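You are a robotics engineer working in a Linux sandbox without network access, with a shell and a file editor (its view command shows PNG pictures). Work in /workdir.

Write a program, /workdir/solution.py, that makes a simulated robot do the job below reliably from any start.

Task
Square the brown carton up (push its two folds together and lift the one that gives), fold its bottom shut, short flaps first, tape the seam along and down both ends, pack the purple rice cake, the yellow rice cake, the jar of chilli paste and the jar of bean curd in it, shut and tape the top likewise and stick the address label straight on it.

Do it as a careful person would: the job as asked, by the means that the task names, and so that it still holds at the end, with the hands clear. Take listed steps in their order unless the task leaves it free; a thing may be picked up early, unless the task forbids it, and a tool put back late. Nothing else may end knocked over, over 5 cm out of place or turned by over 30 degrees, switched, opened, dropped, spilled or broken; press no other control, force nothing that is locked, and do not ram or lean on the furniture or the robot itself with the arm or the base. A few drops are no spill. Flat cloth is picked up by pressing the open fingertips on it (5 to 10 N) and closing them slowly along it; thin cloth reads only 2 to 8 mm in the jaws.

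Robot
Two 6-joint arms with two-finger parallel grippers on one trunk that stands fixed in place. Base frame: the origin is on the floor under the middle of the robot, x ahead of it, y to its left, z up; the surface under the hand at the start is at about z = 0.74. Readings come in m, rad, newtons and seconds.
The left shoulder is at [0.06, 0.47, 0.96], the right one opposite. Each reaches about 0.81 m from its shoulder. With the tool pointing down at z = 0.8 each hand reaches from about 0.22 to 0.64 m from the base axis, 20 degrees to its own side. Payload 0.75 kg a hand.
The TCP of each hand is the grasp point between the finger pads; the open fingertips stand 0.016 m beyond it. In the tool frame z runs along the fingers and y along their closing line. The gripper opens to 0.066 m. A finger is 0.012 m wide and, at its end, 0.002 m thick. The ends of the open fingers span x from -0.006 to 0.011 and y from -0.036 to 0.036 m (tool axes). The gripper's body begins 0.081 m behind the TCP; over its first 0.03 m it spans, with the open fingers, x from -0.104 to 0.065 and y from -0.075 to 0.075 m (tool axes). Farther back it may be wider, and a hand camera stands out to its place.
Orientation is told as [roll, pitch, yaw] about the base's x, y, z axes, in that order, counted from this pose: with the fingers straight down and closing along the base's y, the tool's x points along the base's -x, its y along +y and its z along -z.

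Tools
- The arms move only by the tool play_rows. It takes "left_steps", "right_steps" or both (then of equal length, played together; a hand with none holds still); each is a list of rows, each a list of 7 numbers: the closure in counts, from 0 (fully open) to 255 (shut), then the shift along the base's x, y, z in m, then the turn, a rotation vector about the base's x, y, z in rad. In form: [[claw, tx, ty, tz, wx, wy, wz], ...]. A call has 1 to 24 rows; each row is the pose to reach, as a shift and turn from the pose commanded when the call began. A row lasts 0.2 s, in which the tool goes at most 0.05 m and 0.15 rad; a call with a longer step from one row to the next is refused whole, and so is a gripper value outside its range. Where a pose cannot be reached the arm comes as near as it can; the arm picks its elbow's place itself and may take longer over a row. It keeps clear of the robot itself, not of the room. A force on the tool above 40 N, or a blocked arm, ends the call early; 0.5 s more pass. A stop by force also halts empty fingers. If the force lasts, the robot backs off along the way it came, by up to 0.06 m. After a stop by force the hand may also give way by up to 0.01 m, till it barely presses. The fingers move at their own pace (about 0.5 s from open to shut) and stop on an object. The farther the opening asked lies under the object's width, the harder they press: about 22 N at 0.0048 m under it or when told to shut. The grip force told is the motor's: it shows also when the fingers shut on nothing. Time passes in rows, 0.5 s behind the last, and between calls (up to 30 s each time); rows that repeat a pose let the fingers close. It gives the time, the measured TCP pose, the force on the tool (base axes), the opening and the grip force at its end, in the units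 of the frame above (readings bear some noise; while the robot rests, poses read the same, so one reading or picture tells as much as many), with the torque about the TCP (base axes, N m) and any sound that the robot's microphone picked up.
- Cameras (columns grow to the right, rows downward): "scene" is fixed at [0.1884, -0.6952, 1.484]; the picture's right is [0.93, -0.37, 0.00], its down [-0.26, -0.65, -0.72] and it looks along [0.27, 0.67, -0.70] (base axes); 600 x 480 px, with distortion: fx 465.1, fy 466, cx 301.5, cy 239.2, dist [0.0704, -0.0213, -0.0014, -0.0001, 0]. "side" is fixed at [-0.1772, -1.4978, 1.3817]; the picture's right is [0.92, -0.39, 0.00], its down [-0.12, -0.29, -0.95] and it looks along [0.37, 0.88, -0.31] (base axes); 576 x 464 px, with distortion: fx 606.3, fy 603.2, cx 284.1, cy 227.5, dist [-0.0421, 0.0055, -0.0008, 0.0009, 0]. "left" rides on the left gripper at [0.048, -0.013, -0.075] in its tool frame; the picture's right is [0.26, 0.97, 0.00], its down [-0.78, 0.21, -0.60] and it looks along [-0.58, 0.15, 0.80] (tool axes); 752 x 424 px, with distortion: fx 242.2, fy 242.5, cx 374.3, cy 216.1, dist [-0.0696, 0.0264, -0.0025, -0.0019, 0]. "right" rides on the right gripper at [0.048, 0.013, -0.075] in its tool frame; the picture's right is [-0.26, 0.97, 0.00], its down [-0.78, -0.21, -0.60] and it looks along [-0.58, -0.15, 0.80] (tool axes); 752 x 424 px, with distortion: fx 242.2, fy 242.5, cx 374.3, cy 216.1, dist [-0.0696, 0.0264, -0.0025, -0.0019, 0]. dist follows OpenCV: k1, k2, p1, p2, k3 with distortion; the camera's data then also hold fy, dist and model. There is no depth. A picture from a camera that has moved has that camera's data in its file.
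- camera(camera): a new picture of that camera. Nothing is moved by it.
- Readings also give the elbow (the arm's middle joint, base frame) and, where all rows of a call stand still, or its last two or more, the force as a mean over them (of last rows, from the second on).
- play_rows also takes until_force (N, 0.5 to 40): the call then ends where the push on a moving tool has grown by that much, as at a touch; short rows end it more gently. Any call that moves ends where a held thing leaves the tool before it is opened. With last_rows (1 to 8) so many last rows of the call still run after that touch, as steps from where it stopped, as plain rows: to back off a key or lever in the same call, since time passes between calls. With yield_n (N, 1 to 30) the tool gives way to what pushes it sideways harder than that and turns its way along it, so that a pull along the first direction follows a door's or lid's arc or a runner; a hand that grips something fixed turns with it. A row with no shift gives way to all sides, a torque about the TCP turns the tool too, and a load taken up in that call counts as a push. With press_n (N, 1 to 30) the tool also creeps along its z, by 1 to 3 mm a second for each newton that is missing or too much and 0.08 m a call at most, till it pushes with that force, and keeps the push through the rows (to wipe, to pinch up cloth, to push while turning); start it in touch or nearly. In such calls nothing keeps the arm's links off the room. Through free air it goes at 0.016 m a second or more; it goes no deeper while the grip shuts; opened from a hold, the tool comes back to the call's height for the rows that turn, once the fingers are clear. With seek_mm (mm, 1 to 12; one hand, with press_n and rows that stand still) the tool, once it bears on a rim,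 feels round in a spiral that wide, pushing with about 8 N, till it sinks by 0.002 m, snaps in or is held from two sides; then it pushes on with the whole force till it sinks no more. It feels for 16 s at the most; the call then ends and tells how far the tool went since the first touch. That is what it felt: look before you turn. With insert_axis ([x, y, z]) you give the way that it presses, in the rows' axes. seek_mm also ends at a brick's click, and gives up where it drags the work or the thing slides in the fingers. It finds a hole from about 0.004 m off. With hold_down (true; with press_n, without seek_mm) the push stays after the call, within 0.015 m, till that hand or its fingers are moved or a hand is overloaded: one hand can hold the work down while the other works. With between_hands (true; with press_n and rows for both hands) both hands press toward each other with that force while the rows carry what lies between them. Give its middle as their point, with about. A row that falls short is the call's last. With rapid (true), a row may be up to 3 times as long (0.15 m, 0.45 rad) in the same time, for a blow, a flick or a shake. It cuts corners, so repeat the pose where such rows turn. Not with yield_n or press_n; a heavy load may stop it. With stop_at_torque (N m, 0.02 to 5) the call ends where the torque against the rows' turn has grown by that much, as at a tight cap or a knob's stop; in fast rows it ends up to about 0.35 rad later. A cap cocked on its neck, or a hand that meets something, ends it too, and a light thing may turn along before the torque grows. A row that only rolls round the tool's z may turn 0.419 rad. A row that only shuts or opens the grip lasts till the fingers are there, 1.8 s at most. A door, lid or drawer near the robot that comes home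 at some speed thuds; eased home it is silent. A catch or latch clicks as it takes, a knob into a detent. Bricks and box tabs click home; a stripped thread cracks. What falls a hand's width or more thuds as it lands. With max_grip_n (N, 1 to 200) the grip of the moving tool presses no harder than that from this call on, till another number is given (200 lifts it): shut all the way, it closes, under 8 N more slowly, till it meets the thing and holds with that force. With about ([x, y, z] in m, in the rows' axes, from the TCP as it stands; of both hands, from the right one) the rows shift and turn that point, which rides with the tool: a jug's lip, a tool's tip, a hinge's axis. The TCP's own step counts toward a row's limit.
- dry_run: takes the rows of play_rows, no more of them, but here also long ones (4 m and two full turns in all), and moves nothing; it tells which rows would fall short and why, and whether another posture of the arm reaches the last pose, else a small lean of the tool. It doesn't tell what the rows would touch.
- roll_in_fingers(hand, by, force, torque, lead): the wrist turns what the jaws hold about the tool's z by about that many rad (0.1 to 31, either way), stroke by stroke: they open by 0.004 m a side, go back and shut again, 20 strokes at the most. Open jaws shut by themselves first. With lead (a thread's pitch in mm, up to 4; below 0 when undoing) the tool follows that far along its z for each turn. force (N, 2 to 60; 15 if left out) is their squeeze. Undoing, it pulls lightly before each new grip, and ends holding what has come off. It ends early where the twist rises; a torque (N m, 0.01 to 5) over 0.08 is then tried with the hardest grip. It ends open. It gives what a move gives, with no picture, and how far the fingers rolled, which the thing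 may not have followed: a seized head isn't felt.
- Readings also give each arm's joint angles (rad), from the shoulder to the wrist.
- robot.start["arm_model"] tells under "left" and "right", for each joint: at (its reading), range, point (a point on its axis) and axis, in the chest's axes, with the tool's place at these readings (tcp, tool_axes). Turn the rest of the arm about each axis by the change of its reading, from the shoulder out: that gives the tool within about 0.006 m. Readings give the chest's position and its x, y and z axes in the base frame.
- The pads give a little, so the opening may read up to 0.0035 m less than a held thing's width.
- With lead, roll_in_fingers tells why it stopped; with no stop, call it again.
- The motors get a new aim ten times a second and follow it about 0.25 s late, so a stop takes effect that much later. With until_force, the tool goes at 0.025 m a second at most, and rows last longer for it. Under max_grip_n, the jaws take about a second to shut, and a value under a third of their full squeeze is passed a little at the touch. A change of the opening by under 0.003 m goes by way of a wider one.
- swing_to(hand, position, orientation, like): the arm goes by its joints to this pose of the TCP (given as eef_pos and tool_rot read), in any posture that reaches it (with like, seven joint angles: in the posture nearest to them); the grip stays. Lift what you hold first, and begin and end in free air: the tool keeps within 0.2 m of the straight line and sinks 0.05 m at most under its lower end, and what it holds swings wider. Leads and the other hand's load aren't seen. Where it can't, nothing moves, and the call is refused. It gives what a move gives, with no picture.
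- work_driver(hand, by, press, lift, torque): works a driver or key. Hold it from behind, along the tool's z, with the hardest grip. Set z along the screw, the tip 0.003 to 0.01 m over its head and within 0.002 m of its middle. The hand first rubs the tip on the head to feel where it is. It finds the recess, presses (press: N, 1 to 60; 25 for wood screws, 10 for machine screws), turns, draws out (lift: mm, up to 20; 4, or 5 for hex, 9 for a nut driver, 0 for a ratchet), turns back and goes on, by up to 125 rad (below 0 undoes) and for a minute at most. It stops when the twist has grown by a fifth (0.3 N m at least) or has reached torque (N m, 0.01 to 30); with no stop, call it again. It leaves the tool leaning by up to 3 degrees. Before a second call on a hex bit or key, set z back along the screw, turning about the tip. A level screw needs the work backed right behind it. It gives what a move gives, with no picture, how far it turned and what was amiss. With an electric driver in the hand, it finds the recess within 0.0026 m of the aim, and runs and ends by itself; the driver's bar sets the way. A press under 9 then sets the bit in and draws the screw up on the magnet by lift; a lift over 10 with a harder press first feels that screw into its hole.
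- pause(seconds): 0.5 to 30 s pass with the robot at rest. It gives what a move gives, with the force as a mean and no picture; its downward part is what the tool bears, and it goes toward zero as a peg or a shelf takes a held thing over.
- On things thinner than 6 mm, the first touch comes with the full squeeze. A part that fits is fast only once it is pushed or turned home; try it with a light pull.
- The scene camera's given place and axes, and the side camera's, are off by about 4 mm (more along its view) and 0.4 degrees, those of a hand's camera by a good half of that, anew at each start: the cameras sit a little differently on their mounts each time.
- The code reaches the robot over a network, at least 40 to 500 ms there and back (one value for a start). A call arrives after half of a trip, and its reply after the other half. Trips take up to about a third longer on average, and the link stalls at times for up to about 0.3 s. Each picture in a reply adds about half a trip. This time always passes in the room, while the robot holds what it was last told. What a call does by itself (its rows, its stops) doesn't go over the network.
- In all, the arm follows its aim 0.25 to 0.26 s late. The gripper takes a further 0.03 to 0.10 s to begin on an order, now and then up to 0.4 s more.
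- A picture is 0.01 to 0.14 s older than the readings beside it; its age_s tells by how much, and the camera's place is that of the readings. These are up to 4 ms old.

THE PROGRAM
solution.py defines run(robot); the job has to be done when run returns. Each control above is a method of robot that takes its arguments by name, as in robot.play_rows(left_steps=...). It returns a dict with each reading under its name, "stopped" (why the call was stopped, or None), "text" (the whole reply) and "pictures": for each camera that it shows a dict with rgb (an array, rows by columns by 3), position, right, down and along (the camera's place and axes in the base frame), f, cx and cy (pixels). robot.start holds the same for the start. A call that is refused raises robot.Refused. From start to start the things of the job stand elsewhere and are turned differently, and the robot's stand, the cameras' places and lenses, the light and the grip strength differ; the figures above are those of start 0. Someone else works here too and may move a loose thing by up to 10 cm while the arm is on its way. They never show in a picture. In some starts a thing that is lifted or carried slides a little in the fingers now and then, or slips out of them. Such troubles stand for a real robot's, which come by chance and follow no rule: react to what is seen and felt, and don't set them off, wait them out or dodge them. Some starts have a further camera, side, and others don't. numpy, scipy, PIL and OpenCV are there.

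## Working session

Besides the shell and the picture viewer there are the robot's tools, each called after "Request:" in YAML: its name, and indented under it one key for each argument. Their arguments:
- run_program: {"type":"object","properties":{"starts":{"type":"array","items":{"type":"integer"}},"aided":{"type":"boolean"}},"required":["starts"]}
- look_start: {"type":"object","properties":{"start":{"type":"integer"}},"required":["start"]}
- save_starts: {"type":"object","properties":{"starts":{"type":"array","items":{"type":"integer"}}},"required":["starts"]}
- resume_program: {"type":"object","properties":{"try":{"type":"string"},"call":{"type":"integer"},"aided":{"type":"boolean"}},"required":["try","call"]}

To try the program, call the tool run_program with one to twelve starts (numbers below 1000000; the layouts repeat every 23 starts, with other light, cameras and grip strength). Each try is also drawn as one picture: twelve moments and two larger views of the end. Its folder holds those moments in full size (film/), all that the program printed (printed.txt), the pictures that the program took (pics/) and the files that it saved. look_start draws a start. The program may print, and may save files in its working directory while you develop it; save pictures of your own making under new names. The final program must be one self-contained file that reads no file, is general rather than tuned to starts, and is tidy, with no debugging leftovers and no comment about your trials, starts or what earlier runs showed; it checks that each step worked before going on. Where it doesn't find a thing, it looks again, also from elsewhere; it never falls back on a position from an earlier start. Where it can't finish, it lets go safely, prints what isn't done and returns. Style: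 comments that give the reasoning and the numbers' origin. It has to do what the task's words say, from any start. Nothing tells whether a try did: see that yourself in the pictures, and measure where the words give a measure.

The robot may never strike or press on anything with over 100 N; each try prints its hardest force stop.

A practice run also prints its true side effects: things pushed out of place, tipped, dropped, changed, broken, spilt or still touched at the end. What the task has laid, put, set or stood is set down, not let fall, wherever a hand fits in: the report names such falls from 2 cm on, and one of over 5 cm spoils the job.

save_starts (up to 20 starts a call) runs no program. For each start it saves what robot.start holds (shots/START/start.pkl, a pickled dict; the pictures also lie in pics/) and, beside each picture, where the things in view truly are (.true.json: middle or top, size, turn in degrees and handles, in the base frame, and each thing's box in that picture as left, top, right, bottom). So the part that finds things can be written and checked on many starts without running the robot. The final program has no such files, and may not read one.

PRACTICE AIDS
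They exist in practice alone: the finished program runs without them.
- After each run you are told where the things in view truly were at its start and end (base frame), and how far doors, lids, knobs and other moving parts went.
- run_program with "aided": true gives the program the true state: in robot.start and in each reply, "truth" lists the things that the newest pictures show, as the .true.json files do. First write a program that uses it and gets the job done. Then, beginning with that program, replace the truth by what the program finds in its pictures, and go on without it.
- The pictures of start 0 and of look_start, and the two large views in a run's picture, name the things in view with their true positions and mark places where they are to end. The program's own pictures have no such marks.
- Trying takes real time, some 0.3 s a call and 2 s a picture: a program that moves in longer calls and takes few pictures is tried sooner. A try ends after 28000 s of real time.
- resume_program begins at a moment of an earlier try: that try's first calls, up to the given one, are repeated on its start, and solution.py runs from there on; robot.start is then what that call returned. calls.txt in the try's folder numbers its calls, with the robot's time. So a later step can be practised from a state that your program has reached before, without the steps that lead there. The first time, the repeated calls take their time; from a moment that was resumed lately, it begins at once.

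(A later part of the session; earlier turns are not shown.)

```bash
cd /workdir && rm -rf old/src_084 && cp -r src old/src_084 && cat src/job.py src/header.txt dev/stages.py dev/watch.py dev/harness.py
```

```text
from label import *

# ---------------------------------------------------------------- the job

STEPS = [("finding the things", Worker.survey), ("clearing the place", clear_the_place),
         ("squaring the carton up", square_up), ("standing it on its top", stand_on_its_top),
         ("folding the bottom", fold_bottom), ("taping the bottom", tape_shut), ("turning it over", turn_over),
         ("packing", pack), ("folding the top", fold_top), ("taping the top", tape_shut), ("sticking the label on", stick_label)]
TRIES = 4


def let_go(w):
    """Draw both hands back and set down what they hold."""
    w.withdraw()
    for _ in range(2):
        try:
            if w.left.held:
                set_aside(w, w.left.held, packing_pitch(w.left.held))
            if w.right.held:
                put_gun_back(w)
            return
        except (Failed, w.robot.Refused):
            w.withdraw()


def attempt(w, name, step):
    """Each step begins with a look at how things are, so after a trouble it is simply begun anew."""
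    for _ in range(TRIES):
        try:
            step(w)
            return True
        except (Failed, w.robot.Refused) as trouble:
            print("Trouble with %s: %s." % (name, trouble))
            let_go(w)
    return False


def run(robot):
    w = Worker(robot)
    for number, (name, step) in enumerate(STEPS):
        if not attempt(w, name, step):
            print("Not done: %s." % ", ".join(name for name, _ in STEPS[number:]))
            return
    print("The carton is packed, taped and labelled.")
"""Square a carton up, fold and tape its bottom, pack it, fold and tape its top and label it.

The arms are soft and their readings are off by some millimetres and degrees, so every contact is
made with a known push, and things are measured again by the hand that is about to touch them."""

from harness import *
from job import *
STAGES=[('survey',Worker.survey),('clear',clear_the_place),('square',square_up),('stand',stand_on_its_top),('bottom',fold_bottom),('tape1',tape_shut),
        ('over',turn_over),('pack',pack),('top',fold_top),('tape2',tape_shut),('label',stick_label)]
"""extra logging against the truth"""
from stages import *
import tape, harness
def watch(stroke=True):
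    al=tape.Stroke.align
    def align(s,w,rolling=False):
        lk=w.look; got=[]; w.look=lambda *a: got.append(lk(*a)) or got[-1]
        pre=dict(carton=copy.deepcopy(w.carton),p=w.right.p,R=w.right.R,point=w.right.goal.point,in_hand=s.in_hand.copy(),rolling=rolling,lp=w.left.p,lR=w.left.R)
        try: return align2(s,w,rolling)
        finally:
            del w.look; P=true_carton(w)
            dump('align',dict(pre,views=[slim(v) for v in got[0]],gun=true_gun(w),true=P and P.values,angles=angles()))
    def align2(s,w,rolling=False):
        r0=s.roller.copy(); here=lambda: w.right.point(w.right.goal.point+s.roller-r0); before=here(); r=al(s,w,rolling); t=true_roller(w)
        loc=lambda p: w.carton.place.local(p)-Z*w.carton.rim
        trace('align'+'R'*rolling,'moved',mm(loc(here())-loc(before)),'left over',t and mm(t[0]-loc(here())),'true',t and (mm(t[0]),t[2])); return r
    gb=tape.gap_between_flaps
    def gap(view,carton):
        r=gb(view,carton); P=true_carton(type('W',(),dict(carton=carton))); trace('gap',mm([r]),'true carton off',P and mm(carton.place.local(P.at(-0.08))-vec(-0.08,0,0))); return r
    tape.gap_between_flaps=gap
    tape.Stroke.align=align
    def probe(s,w):
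        P=w.carton.place
        try: trace('probe'); copy.copy(s).align(w,True)
        except Failed: pass
        w.expect(place=P)
    tape.Stroke.probe=probe
    bs=tape.bare_spots
    def bare(w):
        b=bs(w); (log if b else trace)('bare',[mm(x) for x in b]); return b
    tape.bare_spots=bare
    mv=Robot.move
    def watched(w,paths,**k):
        r=mv(w,paths,**k); c=caller()
        if stroke and c.startswith('lay_') and w.right in listed(paths) and w.right.goal.push.any() and traceback.extract_stack()[-2].name!='bear' and not(c.startswith('lay_far') and k.get('step')==0.006):
            w.look(); t=true_roller(w); trace('   true',c,t and (mm(t[0]),t[1].round(),t[2]),'w%.1f'%(w.right.width*1e3),now('brown carton') and (mm(now('brown carton')['centre']),now('brown carton')['tilt']),'')
        return r
    Robot.move=watched
    import label
    sl=label.see_label
    def see(w,shape,spread,views):
        r=sl(w,shape,spread,views); t=now('address label'); P=true_carton(w)
        log('label',None if r is None else (mm(r[:3] if len(r)>3 else r[:2]),(r[3:] if len(r)>3 else r[2:]).round()),'true',t and P and (mm(P.local(vec(*t['centre']))-Z*w.carton.rim),round(wrap(t['yaw']-P.yaw,180)),t['tilt'])); return r
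    label.see_label=see
"""development harness: logs against the truth, marks for resuming"""
import sys, os, pickle, traceback, time
sys.path[:0]=['/workdir/src','/workdir/dev']
from eyes import *
import eyes, motion
np.set_printoptions(precision=3, suppress=True, linewidth=200)
class Tap:
    """wraps the robot: keeps the time and the truth"""
    def __init__(s,robot):
        s._r=robot; s.start=robot.start; s.t=robot.start.get('time',0); s.truth={}; s.fresh={}; s.take(robot.start); s.Refused=getattr(robot,'Refused',Exception); s.calls=0
    def take(s,r):
        for t in r.get('truth') or []: k=t['name'].replace('brown carton ',''); s.truth[k]=t; s.fresh[k]=s.t
    def __getattr__(s,name):
        def call(**k):
            r=getattr(s._r,name)(**k); s.t=r.get('time',s.t); s.take(r); s.calls+=1
            if r.get('stopped'): log('!',caller(),r['stopped'][:200])
            for l in r['text'].split('\n'):
                if 'as far as' in l: trace('!',caller(),l[:120])
            return r
        return call
TAP=None
def mm(e): return ','.join('%d'%round(x*1e3) for x in e)
def trace(*a):
    with open('trace.txt','a') as f: print('%4.0f'%TAP.t,*a,file=f)
def log(*a): print('%4.0f'%TAP.t,*a); trace(*a)
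def caller():
    f=[f for f in traceback.extract_stack() if '/src/' in f.filename and 'motion' not in f.filename and f.name[0]!='<'][-1]; return '%s:%d'%(f.name,f.lineno)
def now(k): return TAP.truth.get(k) if TAP.fresh.get(k,-9)>=TAP.t-0.01 else None
def true_place(name):
    if name=='flat carton':
        t=now('brown carton')
        if not t: return None
        return np.r_[(vec(*t['centre'])+turn(Z,t['yaw'])@X*0.085)[:2],t['yaw']]
    t=now({'tape gun':'red tape gun','label feeder':'address label'}.get(name,name))
    return t and np.r_[t['centre'][:2],t['yaw']+(0 if 'gun' in name else 90)]
def angles(): return ' '.join('%s=%.0f'%(''.join(w[0] for w in k.split()),v['now']) for k,v in sorted(TAP.truth.items()) if 'now' in v and now(k))
def state(w,tag='',to=log,arms=None): to(tag,' | '.join('%s p%s e%s F%s w%.0f'%(a.name[0],','.join('%.1f'%x for x in a.point(a.goal.point)*1e3),mm(-a.behind()),mm(a.force/1e3),a.width*1e3) for a in arms or w.arms))
def save_picture(name,ims,c=3):
    import vis; vis.sheet(ims,c,1,name)
def install():
    find=Worker.find
    def logged_find(w,thing,views,within=None,trusted=None):
        f=find(w,thing,views,within,trusted); t=true_place(thing.name)
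        if not f: log('find',thing.name,'NOT FOUND',t)
        else:
            p=thing.place.values
            (log if t is not None and np.linalg.norm(p[:2]-t[:2])>(0.012 if within else 0.035) else trace)('find',thing.name,p.round(2),'' if t is None else 'err %s,%.0f'%(mm(p[:2]-t[:2]),0 if 'jar' in thing.name else wrap(p[2]-t[2],180)),'' if f is True else '%d/%.2f'%(f.support,f.agreement))
        return f
    Worker.find=logged_find
    fc=Worker.fit_carton
    def logged_fit(w,views,shape,guess,spread,trusted=False):
        try: f=fc(w,views,shape,guess,spread,trusted)
        except Failed: log('carton fit FAILED',guess[0],now('brown carton'),angles()); raise
        t=now('brown carton'); e=''
        if t:
            P=Place(*f.values[:3]); l=P.local(vec(*t['centre'])); e='true u%d v%d yaw%.0f tilt%d'%(l[0]*1e3,(l[1]-np.sign(l[1])*0.085*(t['tilt']>45))*1e3,wrap(t['yaw']-P.yaw,180),t['tilt'])
        (log if f.agreement<0.66 else trace)('carton',f.values[:2],f.values[2:].round(),'%d/%.2f'%(f.support,f.agreement),e,angles()); return f
    Worker.fit_carton=logged_fit
    move=Robot.move
    def logged_move(w,paths,**k):
        try: return move(w,paths,**k)
        finally: state(w,'#%d %s'%(TAP.calls,caller()),trace,list(listed(paths)))
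    Robot.move=logged_move
    init=Failed.__init__
    def logged_init(e,*a):
        init(e,*a)
        if 'cannot reach' not in a[0]: log('(%s) %s'%(caller(),a[0]))
    Failed.__init__=logged_init
    route=Room.route
    def logged_route(room,arm,way,*a,**k):
        r=route(room,arm,way,*a,**k)
        if room.miss>0.012: log('route of',arm.name,'short by %.0f mm'%(room.miss*1e3),'in',[f.name for f in traceback.extract_stack()[-6:-2] if f.name not in('<dictcomp>','travel')][-2:])
        return r
    Room.route=logged_route
VERBOSE=[True]
def run_stages(robot,stages,make,resume=None,until=None,tries=3):
    """stages: [(name,function)]; resume=(run folder, stage name done)"""
    global TAP
    install(); marks={}
    if resume:
        marks=pickle.load(open('/workdir/%s/marks.pkl'%resume[0],'rb')); t,blob=marks[resume[1]]; w=loads(blob)
        TAP=w.robot=Tap(robot); TAP.t,TAP.calls=t; names=[n for n,_ in stages]; stages=stages[names.index(resume[1])+1:]
    else:
        TAP=Tap(robot); w=make(TAP)
    for name,stage in stages:
        import job
        for k in range(tries):
            try: stage(w); break
            except Exception as e:
                log('FAILED in',name,'' if isinstance(e,Failed) and 'cannot reach' not in str(e) else repr(e),*['%s:%d'%(os.path.basename(f.filename)[:-3],f.lineno) for f in traceback.extract_tb(e.__traceback__) if '/src/' in f.filename and 'motion' not in f.filename]); state(w,to=trace)
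                w.look(*w.arms); trace(angles())
                if k==tries-1 or not isinstance(e,Failed): return w
                job.let_go(w)
        if name in('tape1','tape2','label','pack'): w.look(*w.arms)
        trace('done',name); print('%s@%d'%(name,TAP.calls),end=' '); marks[name]=((TAP.t,TAP.calls),dumps(w)); pickle.dump(marks,open('marks.pkl','wb'))
        if name==until: break
    return w
def dumps(w):
    d=dict(w.__dict__); d.pop('robot'); d['things']={k:t.place for k,t in w.things.items()}
    for k in ('flat','gun','feeder','goods','leaflet'): d.pop(k)
    return pickle.dumps(d)
def slim(v): return dict(rgb=v.rgb,position=v.position,axes=v.axes,lens=v.lens,dist=v.dist,pivot=v.pivot,mount=getattr(v.mount,'name','scene'),cast=(chroma(v.rgb)[0]-v.shade)[0,0])
def fat(d,arms={}):
    arm=None if d['mount']=='scene' else arms.setdefault(d['mount'],Arm.__new__(Arm))
    if arm: arm.p=d['pivot']; arm.name=d['mount']
    v=View(dict(rgb=d['rgb'],position=d['position'],right=d['axes'][0],down=d['axes'][1],along=d['axes'][2],f=d['lens'][0,0],fy=d['lens'][1,1],cx=d['lens'][0,2],cy=d['lens'][1,2],dist=d['dist']),d['cast'],arm); v.pivot=d['pivot']; return v
def dump(name,obj): pickle.dump(obj,open('%s_%d.pkl'%(name,TAP.calls),'wb'))
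def loads(blob):
    d=pickle.loads(blob); w=Worker.__new__(Worker); places=d.pop('things'); w.__dict__.update(d)
    w.things={t.name:t for t in things_of_the_job()}
    for k,p in places.items(): w.things[k].place=p
    w.flat,w.gun,*_,w.leaflet,w.feeder=w.things.values(); w.goods=[t for n,t in w.things.items() if 'cake' in n or 'jar' in n]
    return w
def true_gun(w):
    """the gun's true origin and axes from the truth, near to the hand's reading"""
    g=now('red tape gun')
    if not g: return None
    c=vec(*g['centre']); h=vec(*g['handles'][0])-c; G0=w.right.R@frame(lean(X,54),X).T
    def pose(x): return rot(x[:3])@G0@rot(Y*x[3])
    def f(x):
        G=pose(x)
        return np.r_[(G@vec(-0.093,-0.0175,0)-h)/0.0006,(np.degrees(np.arccos(G[2,2]))-g['tilt'])/0.4,wrap(heading(G[:,0])-g['yaw'])*np.hypot(*G[:2,0])/0.4,x[:3]/0.06,x[3]/0.5]
    return c,pose(least_squares(f,np.zeros(4)).x)
def true_carton(w):
    t=now('brown carton'); P=w.carton.place
    if not t: return None
    l=P.local(vec(*t['centre'])); Q=Place(*t['centre'][:2],P.yaw+wrap(t['yaw']-P.yaw,180))
    return Q.moved(v=-np.sign(l[1])*0.085)
def true_roller(w):
    """roller in the true carton's axes from its rim, and the gun's roll/yaw against the carton"""
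    g,P=true_gun(w),true_carton(w)
    if g is None or P is None: return None
    a=g[1][:,2]@P.axes
    return P.local(g[0]+g[1]@ROLLER)-Z*w.carton.rim,np.degrees(np.arcsin(a[[0,2]])),round(np.degrees(np.arctan2(g[1][:,0]@P.u,-g[1][2,0])))
```

Request:
run_program:
  starts: [26,27,28,29,30,31,32,33,34,35]
  aided: true

```text
start 26: the program ran to its end; ended at 1797 s after 1082 calls; force stops 0; side effects: none; picture: runs/084_start26/film.png
truly, at the start (base frame, m): brown carton middle [0.46, -0.015, 0.742], turned -90.0 degrees; purple rice cake middle [0.385, 0.185, 0.758], turned -87.0 degrees; brown carton inside top [0.41, -0.015, 0.828], turned -90.0 degrees; yellow rice cake middle [0.373, 0.288, 0.758], turned 73.0 degrees; jar of chilli paste middle [0.515, 0.172, 0.769], turned -90.0 degrees; jar of bean curd middle [0.663, 0.153, 0.769], turned -59.0 degrees; address label middle [0.565, 0.285, 0.815], turned -90.0 degrees; brown carton front bottom flap middle [0.361, -0.015, 0.742], turned to 0.0 degrees (shut 90.0, open 0.0); brown carton left bottom flap middle [0.365, 0.02, 0.749], turned to 0.0 degrees (shut 90.0, open 0.0); brown carton back bottom flap middle [0.361, -0.185, 0.752], turned to 0.0 degrees (shut 90.0, open 0.0); brown carton left wall middle [0.46, 0.02, 0.749], turned to 2.0 degrees (shut 90.0, open 0.0); brown carton back wall middle [0.46, -0.185, 0.752], turned to 178.0 degrees (shut 90.0, open 0.0); brown carton right bottom flap middle [0.365, -0.22, 0.745], turned to -0.0 degrees (shut 90.0, open 0.0); brown carton right wall middle [0.46, -0.22, 0.745], turned to 2.0 degrees (shut 90.0, open 0.0); brown carton left top flap middle [0.555, 0.02, 0.749], turned to 0.0 degrees (shut 90.0, open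 0.0); brown carton front top flap middle [0.559, -0.015, 0.742], turned to 0.0 degrees (shut 90.0, open 0.0)
truly, at the end (base frame, m): brown carton middle [0.359, -0.087, 0.797], turned 153.0 degrees; purple rice cake middle [0.342, -0.032, 0.765], turned -120.0 degrees; brown carton inside top [0.398, -0.009, 0.748], turned 153.0 degrees; yellow rice cake middle [0.389, 0.038, 0.764], turned 62.0 degrees; jar of chilli paste middle [0.445, -0.087, 0.776], turned 156.0 degrees; jar of bean curd middle [0.484, -0.002, 0.776], turned -70.0 degrees; address label middle [0.565, 0.285, 0.815], turned -90.0 degrees; brown carton left top flap middle [0.468, -0.044, 0.849], turned to 90.0 degrees (shut 90.0, open 0.0); brown carton right top flap middle [0.328, 0.027, 0.849], turned to 90.0 degrees (shut 90.0, open 0.0); brown carton right wall middle [0.289, 0.046, 0.797], turned to 89.3 degrees (shut 90.0, open 0.0); brown carton left wall middle [0.506, -0.063, 0.797], turned to 89.3 degrees (shut 90.0, open 0.0); brown carton front top flap middle [0.379, -0.048, 0.853], turned to 90.3 degrees (shut 90.0, open 0.0); brown carton back top flap middle [0.416, 0.031, 0.853], turned to 90.2 degrees (shut 90.0, open 0.0); brown carton left bottom flap middle [0.468, -0.044, 0.745], turned to 89.7 degrees (shut 90.0, open 0.0); brown carton right bottom flap middle [0.328, 0.027, 0.745], turned to 89.7 degrees (shut 90.0, open 0.0); brown carton back wall middle [0.436, 0.069, 0.797], turned to 90.7 degrees (shut 90.0, open 0.0)
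truly, parts that move: brown carton front bottom flap turns from 90 (shut) to 0 (open) degrees: 0 at the start, -61.9 to 90.4 on the way, 90 at the end; brown carton left bottom flap turns from 90 (shut) to 0 (open) degrees: 0 at the start, -6.6 to 158.3 on the way, 89.7 at the end; brown carton back bottom flap turns from 90 (shut) to 0 (open) degrees: 0 at the start, -28.1 to 90.4 on the way, 90 at the end; brown carton left wall turns from 90 (shut) to 0 (open) degrees: 2 at the start, 2 to 135 on the way, 89.3 at the end; brown carton back wall turns from 90 (shut) to 0 (open) degrees: 178 at the start, 45 to 178 on the way, 90.7 at the end; brown carton right bottom flap turns from 90 (shut) to 0 (open) degrees: -0 at the start, -6.3 to 151.4 on the way, 89.7 at the end; brown carton right wall turns from 90 (shut) to 0 (open) degrees: 2 at the start, 2 to 135 on the way, 89.3 at the end; brown carton left top flap turns from 90 (shut) to 0 (open) degrees: 0 at the start, -0.1 to 90 on the way, 90 at the end
survey@7 clear@42 square@131 stand@145 bottom@217  379 find tape gun [ 0.48 -0.41 12.46] err 2,18,3 105/0.80
 381 find tape gun [ 0.48 -0.41 12.59] err 7,21,4 101/0.79
 385 find tape gun [ 0.48 -0.41 12.54] err 3,21,4 131/0.94
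 476 (align:114) the gun does not show
 537 bare ['-110,2', '-90,2', '-70,2', '-50,2', '-30,2', '-10,2', '-122,-12', '-122,-30', '-122,-46']
 537 (tape_shut:264) the tape leaves a part of the seam bare
 537 FAILED in tape1  tape:264
 559 find tape gun [ 0.49 -0.41 13.07] err 5,22,4 110/0.80
 564 find tape gun [ 0.49 -0.41 13.19] err 4,22,4 134/0.91
 657 (align:114) the gun does not show
 718 bare ['-122,-12', '-122,-30', '-122,-46']
 718 (tape_shut:264) the tape leaves a part of the seam bare
 718 FAILED in tape1  tape:264
 741 find tape gun [ 0.49 -0.41 13.66] err 5,23,5 109/0.79
 745 find tape gun [ 0.49 -0.41 13.38] err 4,21,4 132/0.94
 836 (align:114) the gun does not show
tape1@558 over@584 pack@656 1130 (fold_long_flaps:48) a long flap jams on a short one
1130 FAILED in top  fold:180 fold:48
1181 (fold_long_flaps:48) a long flap jams on a short one
1181 FAILED in top  fold:180 fold:48
top@737 1277 find tape gun [ 0.49 -0.4  12.63] err 6,23,4 110/0.80
1280 find tape gun [ 0.49 -0.41 13.29] err 4,21,4 134/0.93
1431 bare ['-122,-12', '-122,-30', '-122,-46']
1431 (tape_shut:264) the tape leaves a part of the seam bare
1431 FAILED in tape2  tape:264
1453 find tape gun [ 0.49 -0.41 13.45] err 10,20,3 109/0.78
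1456 find tape gun [ 0.49 -0.41 13.88] err 4,21,4 131/0.91
1611 bare ['-122,-12', '-122,-30', '-122,-46']
1611 (tape_shut:264) the tape leaves a part of the seam bare
1611 FAILED in tape2  tape:264
1633 find tape gun [ 0.49 -0.4  13.21] err 7,22,4 108/0.78
1637 find tape gun [ 0.49 -0.4  13.15] err 4,21,4 133/0.92
1794 bare ['-122,-12', '-122,-30', '-122,-46']
1794 (tape_shut:264) the tape leaves a part of the seam bare
1794 FAILED in tape2  tape:264

start 27: the program ran to its end; ended at 1525 s after 786 calls; force stops 0; side effects: none; picture: runs/084_start27/film.png
truly, at the start (base frame, m): brown carton middle [0.315, -0.032, 0.742], turned -79.0 degrees; purple rice cake middle [0.32, 0.196, 0.758], turned -88.0 degrees; brown carton inside top [0.266, -0.041, 0.828], turned -79.0 degrees; yellow rice cake middle [0.268, 0.28, 0.758], turned -94.0 degrees; jar of chilli paste middle [0.431, 0.214, 0.769], turned -72.0 degrees; jar of bean curd middle [0.321, 0.364, 0.769], turned 152.0 degrees; address label middle [0.472, 0.325, 0.815], turned -90.0 degrees; brown carton left wall middle [0.308, 0.003, 0.749], turned to 2.0 degrees (shut 90.0, open 0.0); brown carton left top flap middle [0.402, 0.021, 0.749], turned to 0.0 degrees (shut 90.0, open 0.0); brown carton front top flap middle [0.412, -0.013, 0.742], turned to 0.0 degrees (shut 90.0, open 0.0); brown carton left bottom flap middle [0.215, -0.015, 0.749], turned to 0.0 degrees (shut 90.0, open 0.0); brown carton front bottom flap middle [0.218, -0.051, 0.742], turned to 0.0 degrees (shut 90.0, open 0.0); brown carton back wall middle [0.348, -0.198, 0.752], turned to 178.0 degrees (shut 90.0, open 0.0); brown carton back top flap middle [0.445, -0.179, 0.752], turned to 0.0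 degrees (shut 90.0, open 0.0); brown carton right wall middle [0.354, -0.233, 0.745], turned to 2.0 degrees (shut 90.0, open 0.0); brown carton back bottom flap middle [0.251, -0.217, 0.752], turned to 0.0 degrees (shut 90.0, open 0.0)
truly, at the end (base frame, m): brown carton middle [0.323, -0.088, 0.797], turned 141.0 degrees; purple rice cake middle [0.311, -0.03, 0.765], turned -130.0 degrees; brown carton inside top [0.377, -0.02, 0.748], turned 141.0 degrees; yellow rice cake middle [0.362, 0.034, 0.765], turned 46.0 degrees; jar of chilli paste middle [0.407, -0.103, 0.776], turned -159.0 degrees; jar of bean curd middle [0.45, -0.028, 0.776], turned -162.0 degrees; address label middle [0.411, 0.017, 0.856], turned -128.0 degrees; red tape gun middle [0.45, -0.414, 0.769], turned 25.0 degrees; label feeder middle [0.498, 0.325, 0.777], turned -90.0 degrees; brown carton front top flap middle [0.35, -0.054, 0.853], turned to 90.2 degrees (shut 90.0, open 0.0); brown carton left top flap middle [0.437, -0.069, 0.849], turned to 90.0 degrees (shut 90.0, open 0.0); brown carton right top flap middle [0.315, 0.03, 0.849], turned to 90.0 degrees (shut 90.0, open 0.0); brown carton right wall middle [0.281, 0.057, 0.797], turned to 89.2 degrees (shut 90.0, open 0.0)
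truly, parts that move: brown carton left wall turns from 90 (shut) to 0 (open) degrees: 2 at the start, 2 to 135 on the way, 89.2 at the end; brown carton left top flap turns from 90 (shut) to 0 (open) degrees: 0 at the start, 0 to 117.9 on the way, 90 at the end; brown carton front top flap turns from 90 (shut) to 0 (open) degrees: 0 at the start, -54.6 to 90.3 on the way, 90.2 at the end; brown carton left bottom flap turns from 90 (shut) to 0 (open) degrees: 0 at the start, -1.5 to 151.6 on the way, 89.7 at the end; brown carton front bottom flap turns from 90 (shut) to 0 (open) degrees: 0 at the start, -61 to 90.3 on the way, 90 at the end; brown carton back wall turns from 90 (shut) to 0 (open) degrees: 178 at the start, 45 to 178 on the way, 90.8 at the end; brown carton back top flap turns from 90 (shut) to 0 (open) degrees: 0 at the start, -41.5 to 90.3 on the way, 90.2 at the end; brown carton right wall turns from 90 (shut) to 0 (open) degrees: 2 at the start, 2 to 135 on the way, 89.2 at the end
   7 find label feeder NOT FOUND [0.472 0.325 0.   ]
survey@10 clear@37  124 (part_the_layers:89) the carton's layers did not part
 175 (part_the_layers:89) the carton's layers did not part
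square@168 stand@189 bottom@271  538 find tape gun [ 0.45 -0.43 21.34] err 12,-19,-3 123/0.86
 541 find tape gun [ 0.45 -0.43 21.74] err 12,-14,-2 102/0.76
 545 find tape gun [ 0.45 -0.43 22.21] err 12,-14,-2 133/0.99
tape1@377 over@390 pack@456 top@485  997 find tape gun [ 0.47 -0.43 22.51] err 20,-19,-2 127/0.91
1000 find tape gun [ 0.46 -0.43 22.48] err 15,-15,-3 92/0.80
1006 find tape gun [ 0.46 -0.43 23.21] err 12,-13,-2 125/0.96
1020 ! take_gun:56 stopped in row 6 (right hand): the held thing left the tool; the commanded pose is now the measured one
1020 (take_gun:56) a hand met something on its way
1020 FAILED in tape2  tape:260 tape:56
1023 (let_go:14) the right hand lost what it held
1049 find tape gun [ 0.47 -0.43 27.98] err 12,-12,-2 66/0.67
1052 find tape gun [ 0.47 -0.43 27.79] err 19,-16,-2 113/0.82
1056 find tape gun [ 0.47 -0.43 28.44] err 13,-13,-2 121/0.98
1226 bare ['122,-30', '122,-46']
1226 (tape_shut:264) the tape leaves a part of the seam bare
1226 FAILED in tape2  tape:264
1252 find tape gun [ 0.47 -0.43 22.66] err 17,-20,-2 131/0.94
1255 find tape gun [ 0.47 -0.42 23.22] err 14,-14,-2 89/0.73
1261 find tape gun [ 0.47 -0.42 23.72] err 12,-14,-1 122/0.97
tape2@732 1470 label ('5,-8,3', array([-7.,  4., -3., -7.])) true ('22,34,61', 85, 36)
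1476 label ('13,-5,13', array([-6., 11., -4.,  7.])) true ('23,46,59', -88, 37)
1480 label ('4,0,3', array([  6., -10.,  -5.,  -4.])) true ('23,46,61', -82, 38)
1518 label ('6,10', array([1.])) true ('2,52,1', -89, 0)
label@786

start 28: the program ran to its end; ended at 344 s after 201 calls; force stops 0; side effects: none; picture: runs/084_start28/film.png
truly, at the start (base frame, m): brown carton middle [0.484, -0.044, 0.742], turned -91.0 degrees; purple rice cake middle [0.391, 0.159, 0.758], turned -83.0 degrees; brown carton inside top [0.434, -0.043, 0.828], turned -91.0 degrees; yellow rice cake middle [0.404, 0.274, 0.758], turned 85.0 degrees; jar of chilli paste middle [0.506, 0.132, 0.769], turned 2.0 degrees; jar of bean curd middle [0.672, 0.121, 0.769], turned 78.0 degrees; address label middle [0.621, 0.283, 0.815], turned -104.0 degrees; brown carton front bottom flap middle [0.385, -0.042, 0.742], turned to 0.0 degrees (shut 90.0, open 0.0); brown carton back bottom flap middle [0.381, -0.212, 0.752], turned to 0.0 degrees (shut 90.0, open 0.0); brown carton left bottom flap middle [0.389, -0.007, 0.749], turned to 0.0 degrees (shut 90.0, open 0.0); brown carton right bottom flap middle [0.384, -0.247, 0.745], turned to -0.0 degrees (shut 90.0, open 0.0); brown carton back wall middle [0.48, -0.214, 0.752], turned to 178.0 degrees (shut 90.0, open 0.0); brown carton left wall middle [0.484, -0.009, 0.749], turned to 2.0 degrees (shut 90.0, open 0.0); brown carton right wall middle [0.479, -0.249, 0.745], turned to 2.0 degrees (shut 90.0, open 0.0); brown carton front top flap middle [0.582, -0.046, 0.742], turned to 0.0 degrees (shut 90.0, open 0.0); brown carton left top flap middle [0.579, -0.011, 0.749], turned to 0.0 degrees (shut 90.0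, open 0.0)
truly, at the end (base frame, m): brown carton middle [0.445, -0.121, 0.742], turned -87.0 degrees; purple rice cake middle [0.417, 0.459, 0.758], turned 85.0 degrees; brown carton inside top [0.396, -0.123, 0.828], turned -87.0 degrees; yellow rice cake middle [0.404, 0.274, 0.758], turned 85.0 degrees; jar of chilli paste middle [0.434, 0.369, 0.769], turned 3.0 degrees; jar of bean curd middle [0.56, 0.446, 0.769], turned 51.0 degrees; address label middle [0.621, 0.283, 0.815], turned -104.0 degrees; brown carton left wall middle [0.444, -0.081, 0.773], turned to 18.6 degrees (shut 90.0, open 0.0); brown carton back wall middle [0.452, -0.281, 0.8], turned to 161.4 degrees (shut 90.0, open 0.0); brown carton left bottom flap middle [0.349, -0.085, 0.773], turned to 0.0 degrees (shut 90.0, open 0.0); brown carton left top flap middle [0.538, -0.076, 0.773], turned to 0.0 degrees (shut 90.0, open 0.0); brown carton back bottom flap middle [0.354, -0.286, 0.8], turned to 0.0 degrees (shut 90.0, open 0.0); brown carton back top flap middle [0.551, -0.277, 0.8], turned to 0.0 degrees (shut 90.0, open 0.0); brown carton right wall middle [0.454, -0.322, 0.769], turned to 18.6 degrees (shut 90.0, open 0.0); brown carton front bottom flap middle [0.347, -0.125, 0.742], turned to 0.3 degrees (shut 90.0, open 0.0); brown carton front top flap middle [0.544, -0.116, 0.742], turned to 0.0 degrees (shut 90.0, open 0.0)
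truly, parts that move: brown carton front bottom flap turns from 90 (shut) to 0 (open) degrees: 0 at the start, 0 to 0.4 on the way, 0.3 at the end; brown carton back bottom flap turns from 90 (shut) to 0 (open) degrees: 0 at the start, 0 to 0 on the way, 0 at the end; brown carton left bottom flap turns from 90 (shut) to 0 (open) degrees: 0 at the start, 0 to 0 on the way, 0 at the end; brown carton right bottom flap turns from 90 (shut) to 0 (open) degrees: -0 at the start, -0 to 0.1 on the way, 0.1 at the end; brown carton back wall turns from 90 (shut) to 0 (open) degrees: 178 at the start, 98.4 to 178 on the way, 161.4 at the end; brown carton left wall turns from 90 (shut) to 0 (open) degrees: 2 at the start, 2 to 81.6 on the way, 18.6 at the end; brown carton right wall turns from 90 (shut) to 0 (open) degrees: 2 at the start, 2 to 81.6 on the way, 18.6 at the end; brown carton front top flap turns from 90 (shut) to 0 (open) degrees: 0 at the start, 0 to 0 on the way, 0 at the end
survey@7   96 find jar of bean curd [0.67 0.14 5.98] err 2,15,0 47/0.94
clear@48  198 (overbend:172) a hand finds nothing to bear on
 198 FAILED in square  square:202 square:172
 239 (overbend:172) a hand finds nothing to bear on
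 239 FAILED in square  square:202 square:172
 343 (overbend:172) a hand finds nothing to bear on
 343 FAILED in square  square:202 square:172

start 29: the program ran to its end; ended at 987 s after 605 calls; force stops 0; side effects: none; picture: runs/084_start29/film.png
truly, at the start (base frame, m): purple rice cake middle [0.363, 0.109, 0.758], turned -75.0 degrees; brown carton inside top [0.433, -0.107, 0.828], turned -92.0 degrees; yellow rice cake middle [0.479, 0.168, 0.758], turned 5.0 degrees; jar of chilli paste middle [0.44, 0.31, 0.769], turned -55.0 degrees; jar of bean curd middle [0.641, 0.131, 0.769], turned 177.0 degrees; address label middle [0.574, 0.273, 0.815], turned -105.0 degrees; brown carton left bottom flap middle [0.389, -0.07, 0.749], turned to 0.0 degrees (shut 90.0, open 0.0); brown carton front bottom flap middle [0.384, -0.105, 0.742], turned to 0.0 degrees (shut 90.0, open 0.0); brown carton left wall middle [0.484, -0.074, 0.749], turned to 2.0 degrees (shut 90.0, open 0.0); brown carton back bottom flap middle [0.378, -0.275, 0.752], turned to 0.0 degrees (shut 90.0, open 0.0); brown carton right bottom flap middle [0.381, -0.31, 0.745], turned to -0.0 degrees (shut 90.0, open 0.0); brown carton back wall middle [0.477, -0.279, 0.752], turned to 178.0 degrees (shut 90.0, open 0.0); brown carton left top flap middle [0.579, -0.077, 0.749], turned to 0.0 degrees (shut 90.0, open 0.0); brown carton right wall middle [0.476, -0.314, 0.745], turned to 2.0 degrees (shut 90.0, open 0.0); brown carton front top flap middle [0.582, -0.112, 0.742], turned to 0.0 degrees (shut 90.0, open 0.0); brown carton back top flap middle [0.576, -0.282, 0.752], turned to 0.0 degrees (shut 90.0, open 0.0)
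truly, at the end (base frame, m): brown carton middle [0.34, -0.133, 0.881], turned -29.0 degrees; purple rice cake middle [0.339, 0.303, 0.758], turned 180.0 degrees; brown carton inside top [0.383, -0.057, 0.931], turned -29.0 degrees; yellow rice cake middle [0.421, 0.441, 0.758], turned 62.0 degrees; jar of chilli paste middle [0.44, 0.31, 0.769], turned -55.0 degrees; jar of bean curd middle [0.641, 0.131, 0.769], turned 177.0 degrees; address label middle [0.574, 0.273, 0.815], turned -105.0 degrees; brown carton right bottom flap middle [0.454, -0.095, 0.932], turned to 91.0 degrees (shut 90.0, open 0.0); brown carton left bottom flap middle [0.316, -0.021, 0.931], turned to 93.1 degrees (shut 90.0, open 0.0); brown carton left wall middle [0.279, 0.001, 0.881], turned to 88.1 degrees (shut 90.0, open 0.0); brown carton right wall middle [0.492, -0.117, 0.881], turned to 88.1 degrees (shut 90.0, open 0.0); brown carton front bottom flap middle [0.361, -0.095, 0.937], turned to 90.3 degrees (shut 90.0, open 0.0); brown carton back bottom flap middle [0.409, -0.022, 0.937], turned to 90.3 degrees (shut 90.0, open 0.0); brown carton back wall middle [0.43, 0.016, 0.881], turned to 91.9 degrees (shut 90.0, open 0.0); brown carton left top flap middle [0.279, 0.001, 0.787], turned to 0.0 degrees (shut 90.0, open 0.0); brown carton right top flap middle [0.491, -0.118, 0.787], turned to 0.0 degrees (shut 90.0, open 0.0)
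truly, parts that move: brown carton left bottom flap turns from 90 (shut) to 0 (open) degrees: 0 at the start, -3.9 to 155.3 on the way, 93.1 at the end; brown carton front bottom flap turns from 90 (shut) to 0 (open) degrees: 0 at the start, -61.2 to 90.4 on the way, 90.3 at the end; brown carton left wall turns from 90 (shut) to 0 (open) degrees: 2 at the start, 2 to 135 on the way, 88.1 at the end; brown carton back bottom flap turns from 90 (shut) to 0 (open) degrees: 0 at the start, -35.4 to 90.3 on the way, 90.3 at the end; brown carton right bottom flap turns from 90 (shut) to 0 (open) degrees: -0 at the start, -2.4 to 149.6 on the way, 91 at the end; brown carton back wall turns from 90 (shut) to 0 (open) degrees: 178 at the start, 45 to 178 on the way, 91.9 at the end; brown carton left top flap turns from 90 (shut) to 0 (open) degrees: 0 at the start, 0 to 0 on the way, 0 at the end; brown carton right wall turns from 90 (shut) to 0 (open) degrees: 2 at the start, 2 to 135 on the way, 88.1 at the end
survey@7 clear@28   91 (part_the_layers:89) the carton's layers did not part
 136 (part_the_layers:89) the carton's layers did not part
 166 (part_the_layers:89) the carton's layers did not part
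square@191 stand@205  405 route of right short by 15 mm in ['fold_bottom', 'drag_by_flap']
bottom@279  466 find tape gun [ 0.52 -0.48 12.99] err -2,12,5 95/0.79
 471 find tape gun [ 0.52 -0.48 14.2 ] err -2,16,6 128/0.95
 631 bare ['122,-12']
 631 (tape_shut:264) the tape leaves a part of the seam bare
 631 FAILED in tape1  tape:264
 658 find tape gun [ 0.52 -0.48 15.  ] err -1,15,6 122/0.92
 808 bare ['122,-12', '122,-30']
 808 (tape_shut:264) the tape leaves a part of the seam bare
 808 FAILED in tape1  tape:264
 830 find tape gun [ 0.53 -0.48 12.73] err 0,13,5 101/0.81
 834 find tape gun [ 0.52 -0.48 14.43] err -1,16,6 130/0.94
 984 bare ['122,-12']
 984 (tape_shut:264) the tape leaves a part of the seam bare
 984 FAILED in tape1  tape:264

start 30: the program ran to its end; ended at 1435 s after 716 calls; force stops 0; side effects: none; picture: runs/084_start30/film.png
truly, at the start (base frame, m): brown carton middle [0.352, -0.092, 0.742], turned -92.0 degrees; purple rice cake middle [0.267, 0.124, 0.758], turned -99.0 degrees; brown carton inside top [0.303, -0.09, 0.828], turned -92.0 degrees; yellow rice cake middle [0.291, 0.342, 0.758], turned 54.0 degrees; jar of chilli paste middle [0.501, 0.131, 0.769], turned 159.0 degrees; jar of bean curd middle [0.57, 0.014, 0.769], turned -18.0 degrees; address label middle [0.454, 0.284, 0.815], turned -119.0 degrees; brown carton left wall middle [0.353, -0.057, 0.749], turned to 2.0 degrees (shut 90.0, open 0.0); label feeder middle [0.476, 0.271, 0.777], turned -119.0 degrees; brown carton left bottom flap middle [0.258, -0.054, 0.749], turned to 0.0 degrees (shut 90.0, open 0.0); brown carton front bottom flap middle [0.253, -0.089, 0.742], turned to 0.0 degrees (shut 90.0, open 0.0); brown carton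 left top flap middle [0.448, -0.059, 0.749], turned to 0.0 degrees (shut 90.0, open 0.0); brown carton front top flap middle [0.451, -0.094, 0.742], turned to 0.0 degrees (shut 90.0, open 0.0); brown carton back wall middle [0.348, -0.262, 0.752], turned to 178.0 degrees (shut 90.0, open 0.0); brown carton back bottom flap middle [0.249, -0.259, 0.752], turned to 0.0 degrees (shut 90.0, open 0.0); brown carton back top flap middle [0.447, -0.264, 0.752], turned to 0.0 degrees (shut 90.0, open 0.0)
truly, at the end (base frame, m): brown carton middle [0.353, -0.086, 0.797], turned 144.0 degrees; purple rice cake middle [0.341, -0.024, 0.765], turned 47.0 degrees; brown carton inside top [0.404, -0.016, 0.748], turned 144.0 degrees; yellow rice cake middle [0.408, 0.031, 0.764], turned 55.0 degrees; jar of chilli paste middle [0.439, -0.09, 0.776], turned 106.0 degrees; jar of bean curd middle [0.49, -0.02, 0.776], turned 3.0 degrees; address label middle [0.454, 0.283, 0.815], turned -119.0 degrees; label feeder middle [0.476, 0.271, 0.777], turned -119.0 degrees; brown carton right wall middle [0.305, 0.057, 0.797], turned to 89.2 degrees (shut 90.0, open 0.0); brown carton back wall middle [0.454, 0.056, 0.797], turned to 90.8 degrees (shut 90.0, open 0.0); brown carton right top flap middle [0.34, 0.032, 0.849], turned to 90.0 degrees (shut 90.0, open 0.0); brown carton back top flap middle [0.428, 0.021, 0.853], turned to 90.3 degrees (shut 90.0, open 0.0); brown carton right bottom flap middle [0.34, 0.032, 0.745], turned to 89.7 degrees (shut 90.0, open 0.0); brown carton back bottom flap middle [0.428, 0.021, 0.742], turned to 90.0 degrees (shut 90.0, open 0.0); brown carton front top flap middle [0.379, -0.051, 0.853], turned to 90.3 degrees (shut 90.0, open 0.0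); brown carton left top flap middle [0.467, -0.062, 0.849], turned to 90.0 degrees (shut 90.0, open 0.0)
truly, parts that move: brown carton left wall turns from 90 (shut) to 0 (open) degrees: 2 at the start, 2 to 97 on the way, 89.2 at the end; brown carton left bottom flap turns from 90 (shut) to 0 (open) degrees: 0 at the start, 0 to 157.4 on the way, 89.7 at the end; brown carton front bottom flap turns from 90 (shut) to 0 (open) degrees: 0 at the start, -62.3 to 90.4 on the way, 90 at the end; brown carton left top flap turns from 90 (shut) to 0 (open) degrees: 0 at the start, -0.9 to 101.1 on the way, 90 at the end; brown carton front top flap turns from 90 (shut) to 0 (open) degrees: 0 at the start, -53.2 to 90.3 on the way, 90.3 at the end; brown carton back wall turns from 90 (shut) to 0 (open) degrees: 178 at the start, 45 to 178 on the way, 90.8 at the end; brown carton back bottom flap turns from 90 (shut) to 0 (open) degrees: 0 at the start, -25.9 to 90.3 on the way, 90 at the end; brown carton back top flap turns from 90 (shut) to 0 (open) degrees: 0 at the start, -38.3 to 90.3 on the way, 90.3 at the end
survey@7 clear@51 square@117 stand@138 bottom@230  490 find tape gun [ 0.47 -0.49 29.34] err 12,8,1 123/0.81
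 666 bare ['-122,-12']
 666 (tape_shut:264) the tape leaves a part of the seam bare
 666 FAILED in tape1  tape:264
tape1@442 over@456  948 ! put_in:17 stopped in row 1 (left hand): the held thing left the tool; the commanded pose is now the measured one
 948 (put_in:17) the left hand lost what it held
 948 FAILED in pack  pack:44 pack:17
1004 find yellow rice cake NOT FOUND [ 0.3    0.284 57.   ]
1010 find yellow rice cake [ 0.29  0.28 62.53] err -14,-7,6 222/0.98
1112 find purple rice cake NOT FOUND [  0.347  -0.025 137.   ]
pack@557 top@587 tape2@688 1391 FAILED in label Failed('the left hand cannot reach [0.41  0.308 0.824]') label:38 label:25 core:240
1411 FAILED in label Failed('the left hand cannot reach [0.386 0.318 0.824]') label:38 label:24 core:240
1433 FAILED in label Failed('the left hand cannot reach [0.386 0.318 0.824]') label:38 label:24 core:240

start 31: the program ran to its end; ended at 1059 s after 569 calls; force stops 0; side effects: none; picture: runs/084_start31/film.png
truly, at the start (base frame, m): brown carton middle [0.486, -0.086, 0.742], turned -77.0 degrees; purple rice cake middle [0.391, 0.144, 0.758], turned -69.0 degrees; brown carton inside top [0.438, -0.096, 0.828], turned -77.0 degrees; yellow rice cake middle [0.368, 0.337, 0.758], turned 72.0 degrees; jar of chilli paste middle [0.59, 0.142, 0.769], turned -113.0 degrees; jar of bean curd middle [0.683, 0.15, 0.769], turned -138.0 degrees; address label middle [0.53, 0.271, 0.815], turned -85.0 degrees; brown carton left bottom flap middle [0.386, -0.072, 0.749], turned to 0.0 degrees (shut 90.0, open 0.0); brown carton front bottom flap middle [0.39, -0.107, 0.742], turned to 0.0 degrees (shut 90.0, open 0.0); brown carton left wall middle [0.479, -0.051, 0.749], turned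 to 2.0 degrees (shut 90.0, open 0.0); brown carton left top flap middle [0.571, -0.031, 0.749], turned to 0.0 degrees (shut 90.0, open 0.0); brown carton back bottom flap middle [0.427, -0.273, 0.752], turned to 0.0 degrees (shut 90.0, open 0.0); brown carton front top flap middle [0.583, -0.064, 0.742], turned to 0.0 degrees (shut 90.0, open 0.0); brown carton back wall middle [0.523, -0.252, 0.752], turned to 178.0 degrees (shut 90.0, open 0.0); brown carton right bottom flap middle [0.438, -0.306, 0.745], turned to -0.0 degrees (shut 90.0, open 0.0); brown carton right wall middle [0.531, -0.286, 0.745], turned to 2.0 degrees (shut 90.0, open 0.0)
truly, at the end (base frame, m): brown carton middle [0.364, -0.101, 0.797], turned 154.0 degrees; purple rice cake middle [0.359, -0.051, 0.764], turned -110.0 degrees; brown carton inside top [0.402, -0.023, 0.748], turned 154.0 degrees; yellow rice cake middle [0.393, 0.021, 0.764], turned 65.0 degrees; jar of chilli paste middle [0.458, -0.1, 0.776], turned -166.0 degrees; jar of bean curd middle [0.496, -0.022, 0.776], turned -110.0 degrees; address label middle [0.432, 0.013, 0.855], turned -114.0 degrees; red tape gun middle [0.483, -0.505, 0.769], turned 24.0 degrees; brown carton front top flap middle [0.383, -0.062, 0.853], turned to 90.2 degrees (shut 90.0, open 0.0); label feeder middle [0.557, 0.274, 0.777], turned -84.0 degrees; brown carton left top flap middle [0.472, -0.058, 0.849], turned to 90.0 degrees (shut 90.0, open 0.0)
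truly, parts that move: brown carton left bottom flap turns from 90 (shut) to 0 (open) degrees: 0 at the start, -0.4 to 155 on the way, 89.7 at the end; brown carton front bottom flap turns from 90 (shut) to 0 (open) degrees: 0 at the start, -58.9 to 90.3 on the way, 90 at the end; brown carton left wall turns from 90 (shut) to 0 (open) degrees: 2 at the start, 2 to 135 on the way, 89.4 at the end; brown carton left top flap turns from 90 (shut) to 0 (open) degrees: 0 at the start, -0.1 to 93.1 on the way, 90 at the end; brown carton back bottom flap turns from 90 (shut) to 0 (open) degrees: 0 at the start, -29.4 to 90.3 on the way, 90 at the end; brown carton front top flap turns from 90 (shut) to 0 (open) degrees: 0 at the start, -50 to 90.3 on the way, 90.2 at the end; brown carton back wall turns from 90 (shut) to 0 (open) degrees: 178 at the start, 45 to 178 on the way, 90.6 at the end; brown carton right bottom flap turns from 90 (shut) to 0 (open) degrees: -0 at the start, -0.7 to 146.8 on the way, 89.7 at the end
survey@7 clear@29 square@95 stand@109 bottom@203  397 find tape gun [ 0.49 -0.49 27.42] err 22,17,3 131/0.88
 400 find tape gun [ 0.49 -0.49 28.  ] err 13,21,4 95/0.77
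 404 find tape gun [ 0.48 -0.49 27.86] err 11,21,4 136/0.97
tape1@310 over@324 pack@391 top@421  821 find tape gun [ 0.5  -0.49 27.54] err 14,17,4 117/0.84
 825 find tape gun [ 0.49 -0.49 27.82] err 10,20,4 135/0.98
tape2@531 1018 label ('6,-2,-4', array([-2.,  2., -4., -6.])) true ('25,41,58', -90, 36)
1053 label ('12,5', array([2.])) true ('11,47,0', -88, 0)
label@569

start 32: the program ran to its end; ended at 779 s after 404 calls; force stops 0; side effects: pc carton right is still touched; picture: runs/084_start32/film.png
truly, at the start (base frame, m): brown carton middle [0.354, -0.082, 0.742], turned -75.0 degrees; purple rice cake middle [0.302, 0.14, 0.758], turned -17.0 degrees; brown carton inside top [0.306, -0.095, 0.828], turned -75.0 degrees; yellow rice cake middle [0.348, 0.354, 0.758], turned 13.0 degrees; jar of chilli paste middle [0.438, 0.12, 0.769], turned -119.0 degrees; jar of bean curd middle [0.63, 0.11, 0.769], turned -45.0 degrees; address label middle [0.471, 0.295, 0.815], turned -85.0 degrees; brown carton left wall middle [0.344, -0.048, 0.749], turned to 2.0 degrees (shut 90.0, open 0.0); brown carton left bottom flap middle [0.253, -0.073, 0.749], turned to 0.0 degrees (shut 90.0, open 0.0); brown carton left top flap middle [0.436, -0.023, 0.749], turned to 0.0 degrees (shut 90.0, open 0.0); brown carton front bottom flap middle [0.258, -0.108, 0.742], turned to 0.0 degrees (shut 90.0, open 0.0); brown carton front top flap middle [0.449, -0.056, 0.742], turned to 0.0 degrees (shut 90.0, open 0.0); label feeder middle [0.497, 0.298, 0.777], turned -85.0 degrees; brown carton back wall middle [0.398, -0.246, 0.752], turned to 178.0 degrees (shut 90.0, open 0.0); brown carton back bottom flap middle [0.303, -0.272, 0.752],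 turned to 0.0 degrees (shut 90.0, open 0.0); brown carton back top flap middle [0.494, -0.22, 0.752], turned to 0.0 degrees (shut 90.0, open 0.0)
truly, at the end (base frame, m): brown carton middle [0.359, -0.081, 0.863], turned 72.0 degrees; purple rice cake middle [0.559, 0.463, 0.758], turned 90.0 degrees; brown carton inside top [0.338, 0.016, 0.86], turned 72.0 degrees; yellow rice cake middle [0.315, 0.303, 0.758], turned 179.0 degrees; jar of chilli paste middle [0.415, 0.453, 0.769], turned -101.0 degrees; jar of bean curd middle [0.63, 0.11, 0.769], turned -45.0 degrees; address label middle [0.471, 0.295, 0.815], turned -85.0 degrees; brown carton right wall middle [0.387, 0.006, 0.985], turned to 87.7 degrees (shut 90.0, open 0.0); brown carton right bottom flap middle [0.337, 0.022, 0.942], turned to 90.0 degrees (shut 90.0, open 0.0); brown carton right top flap middle [0.477, -0.023, 0.985], turned to 0.0 degrees (shut 90.0, open 0.0); brown carton front bottom flap middle [0.319, -0.023, 0.862], turned to 90.2 degrees (shut 90.0, open 0.0); brown carton back wall middle [0.412, 0.084, 0.863], turned to 92.3 degrees (shut 90.0, open 0.0); brown carton back bottom flap middle [0.346, 0.06, 0.865], turned to 90.1 degrees (shut 90.0, open 0.0); brown carton back top flap middle [0.506, 0.053, 0.863], turned to 1.1 degrees (shut 90.0, open 0.0); brown carton front top flap middle [0.453, -0.112, 0.863], turned to -0.9 degrees (shut 90.0, open 0.0); brown carton left bottom flap middle [0.335, 0.013, 0.785], turned to 89.9 degrees (shut 90.0, open 0.0)
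truly, parts that move: brown carton left wall turns from 90 (shut) to 0 (open) degrees: 2 at the start, 2 to 94.7 on the way, 88.5 at the end; brown carton left bottom flap turns from 90 (shut) to 0 (open) degrees: 0 at the start, 0 to 149.9 on the way, 89.9 at the end; brown carton left top flap turns from 90 (shut) to 0 (open) degrees: 0 at the start, 0 to 0.1 on the way, 0.1 at the end; brown carton front bottom flap turns from 90 (shut) to 0 (open) degrees: 0 at the start, -60.1 to 90.3 on the way, 90.2 at the end; brown carton front top flap turns from 90 (shut) to 0 (open) degrees: 0 at the start, -2.9 to 0.6 on the way, -0.9 at the end; brown carton back wall turns from 90 (shut) to 0 (open) degrees: 178 at the start, 45 to 178 on the way, 92.3 at the end; brown carton back bottom flap turns from 90 (shut) to 0 (open) degrees: 0 at the start, -32.5 to 90.4 on the way, 90.1 at the end; brown carton back top flap turns from 90 (shut) to 0 (open) degrees: 0 at the start, -2.1 to 5.1 on the way, 1.1 at the end
survey@7 clear@42  134 (part_the_layers:89) the carton's layers did not part
square@147 stand@161 bottom@264  522 find tape gun [ 0.45 -0.47  3.57] err 16,-6,-1 132/0.87
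 524 find tape gun [ 0.45 -0.47  4.29] err 14,-2,-1 104/0.80
 529 find tape gun [ 0.45 -0.47  5.46] err 12,-3,0 137/0.95
 628 (align:114) the gun does not show
tape1@365  735 carton [ 0.405 -0.022] [-30.  -2.   3. -14.   3.  -7.] 336/0.64 true u-40 v-8 yaw-90 tilt92 bbf=90 btf=1 bw=92 fbf=90 ftf=-1 lbf=90 rbf=90 rtf=0 rw=88
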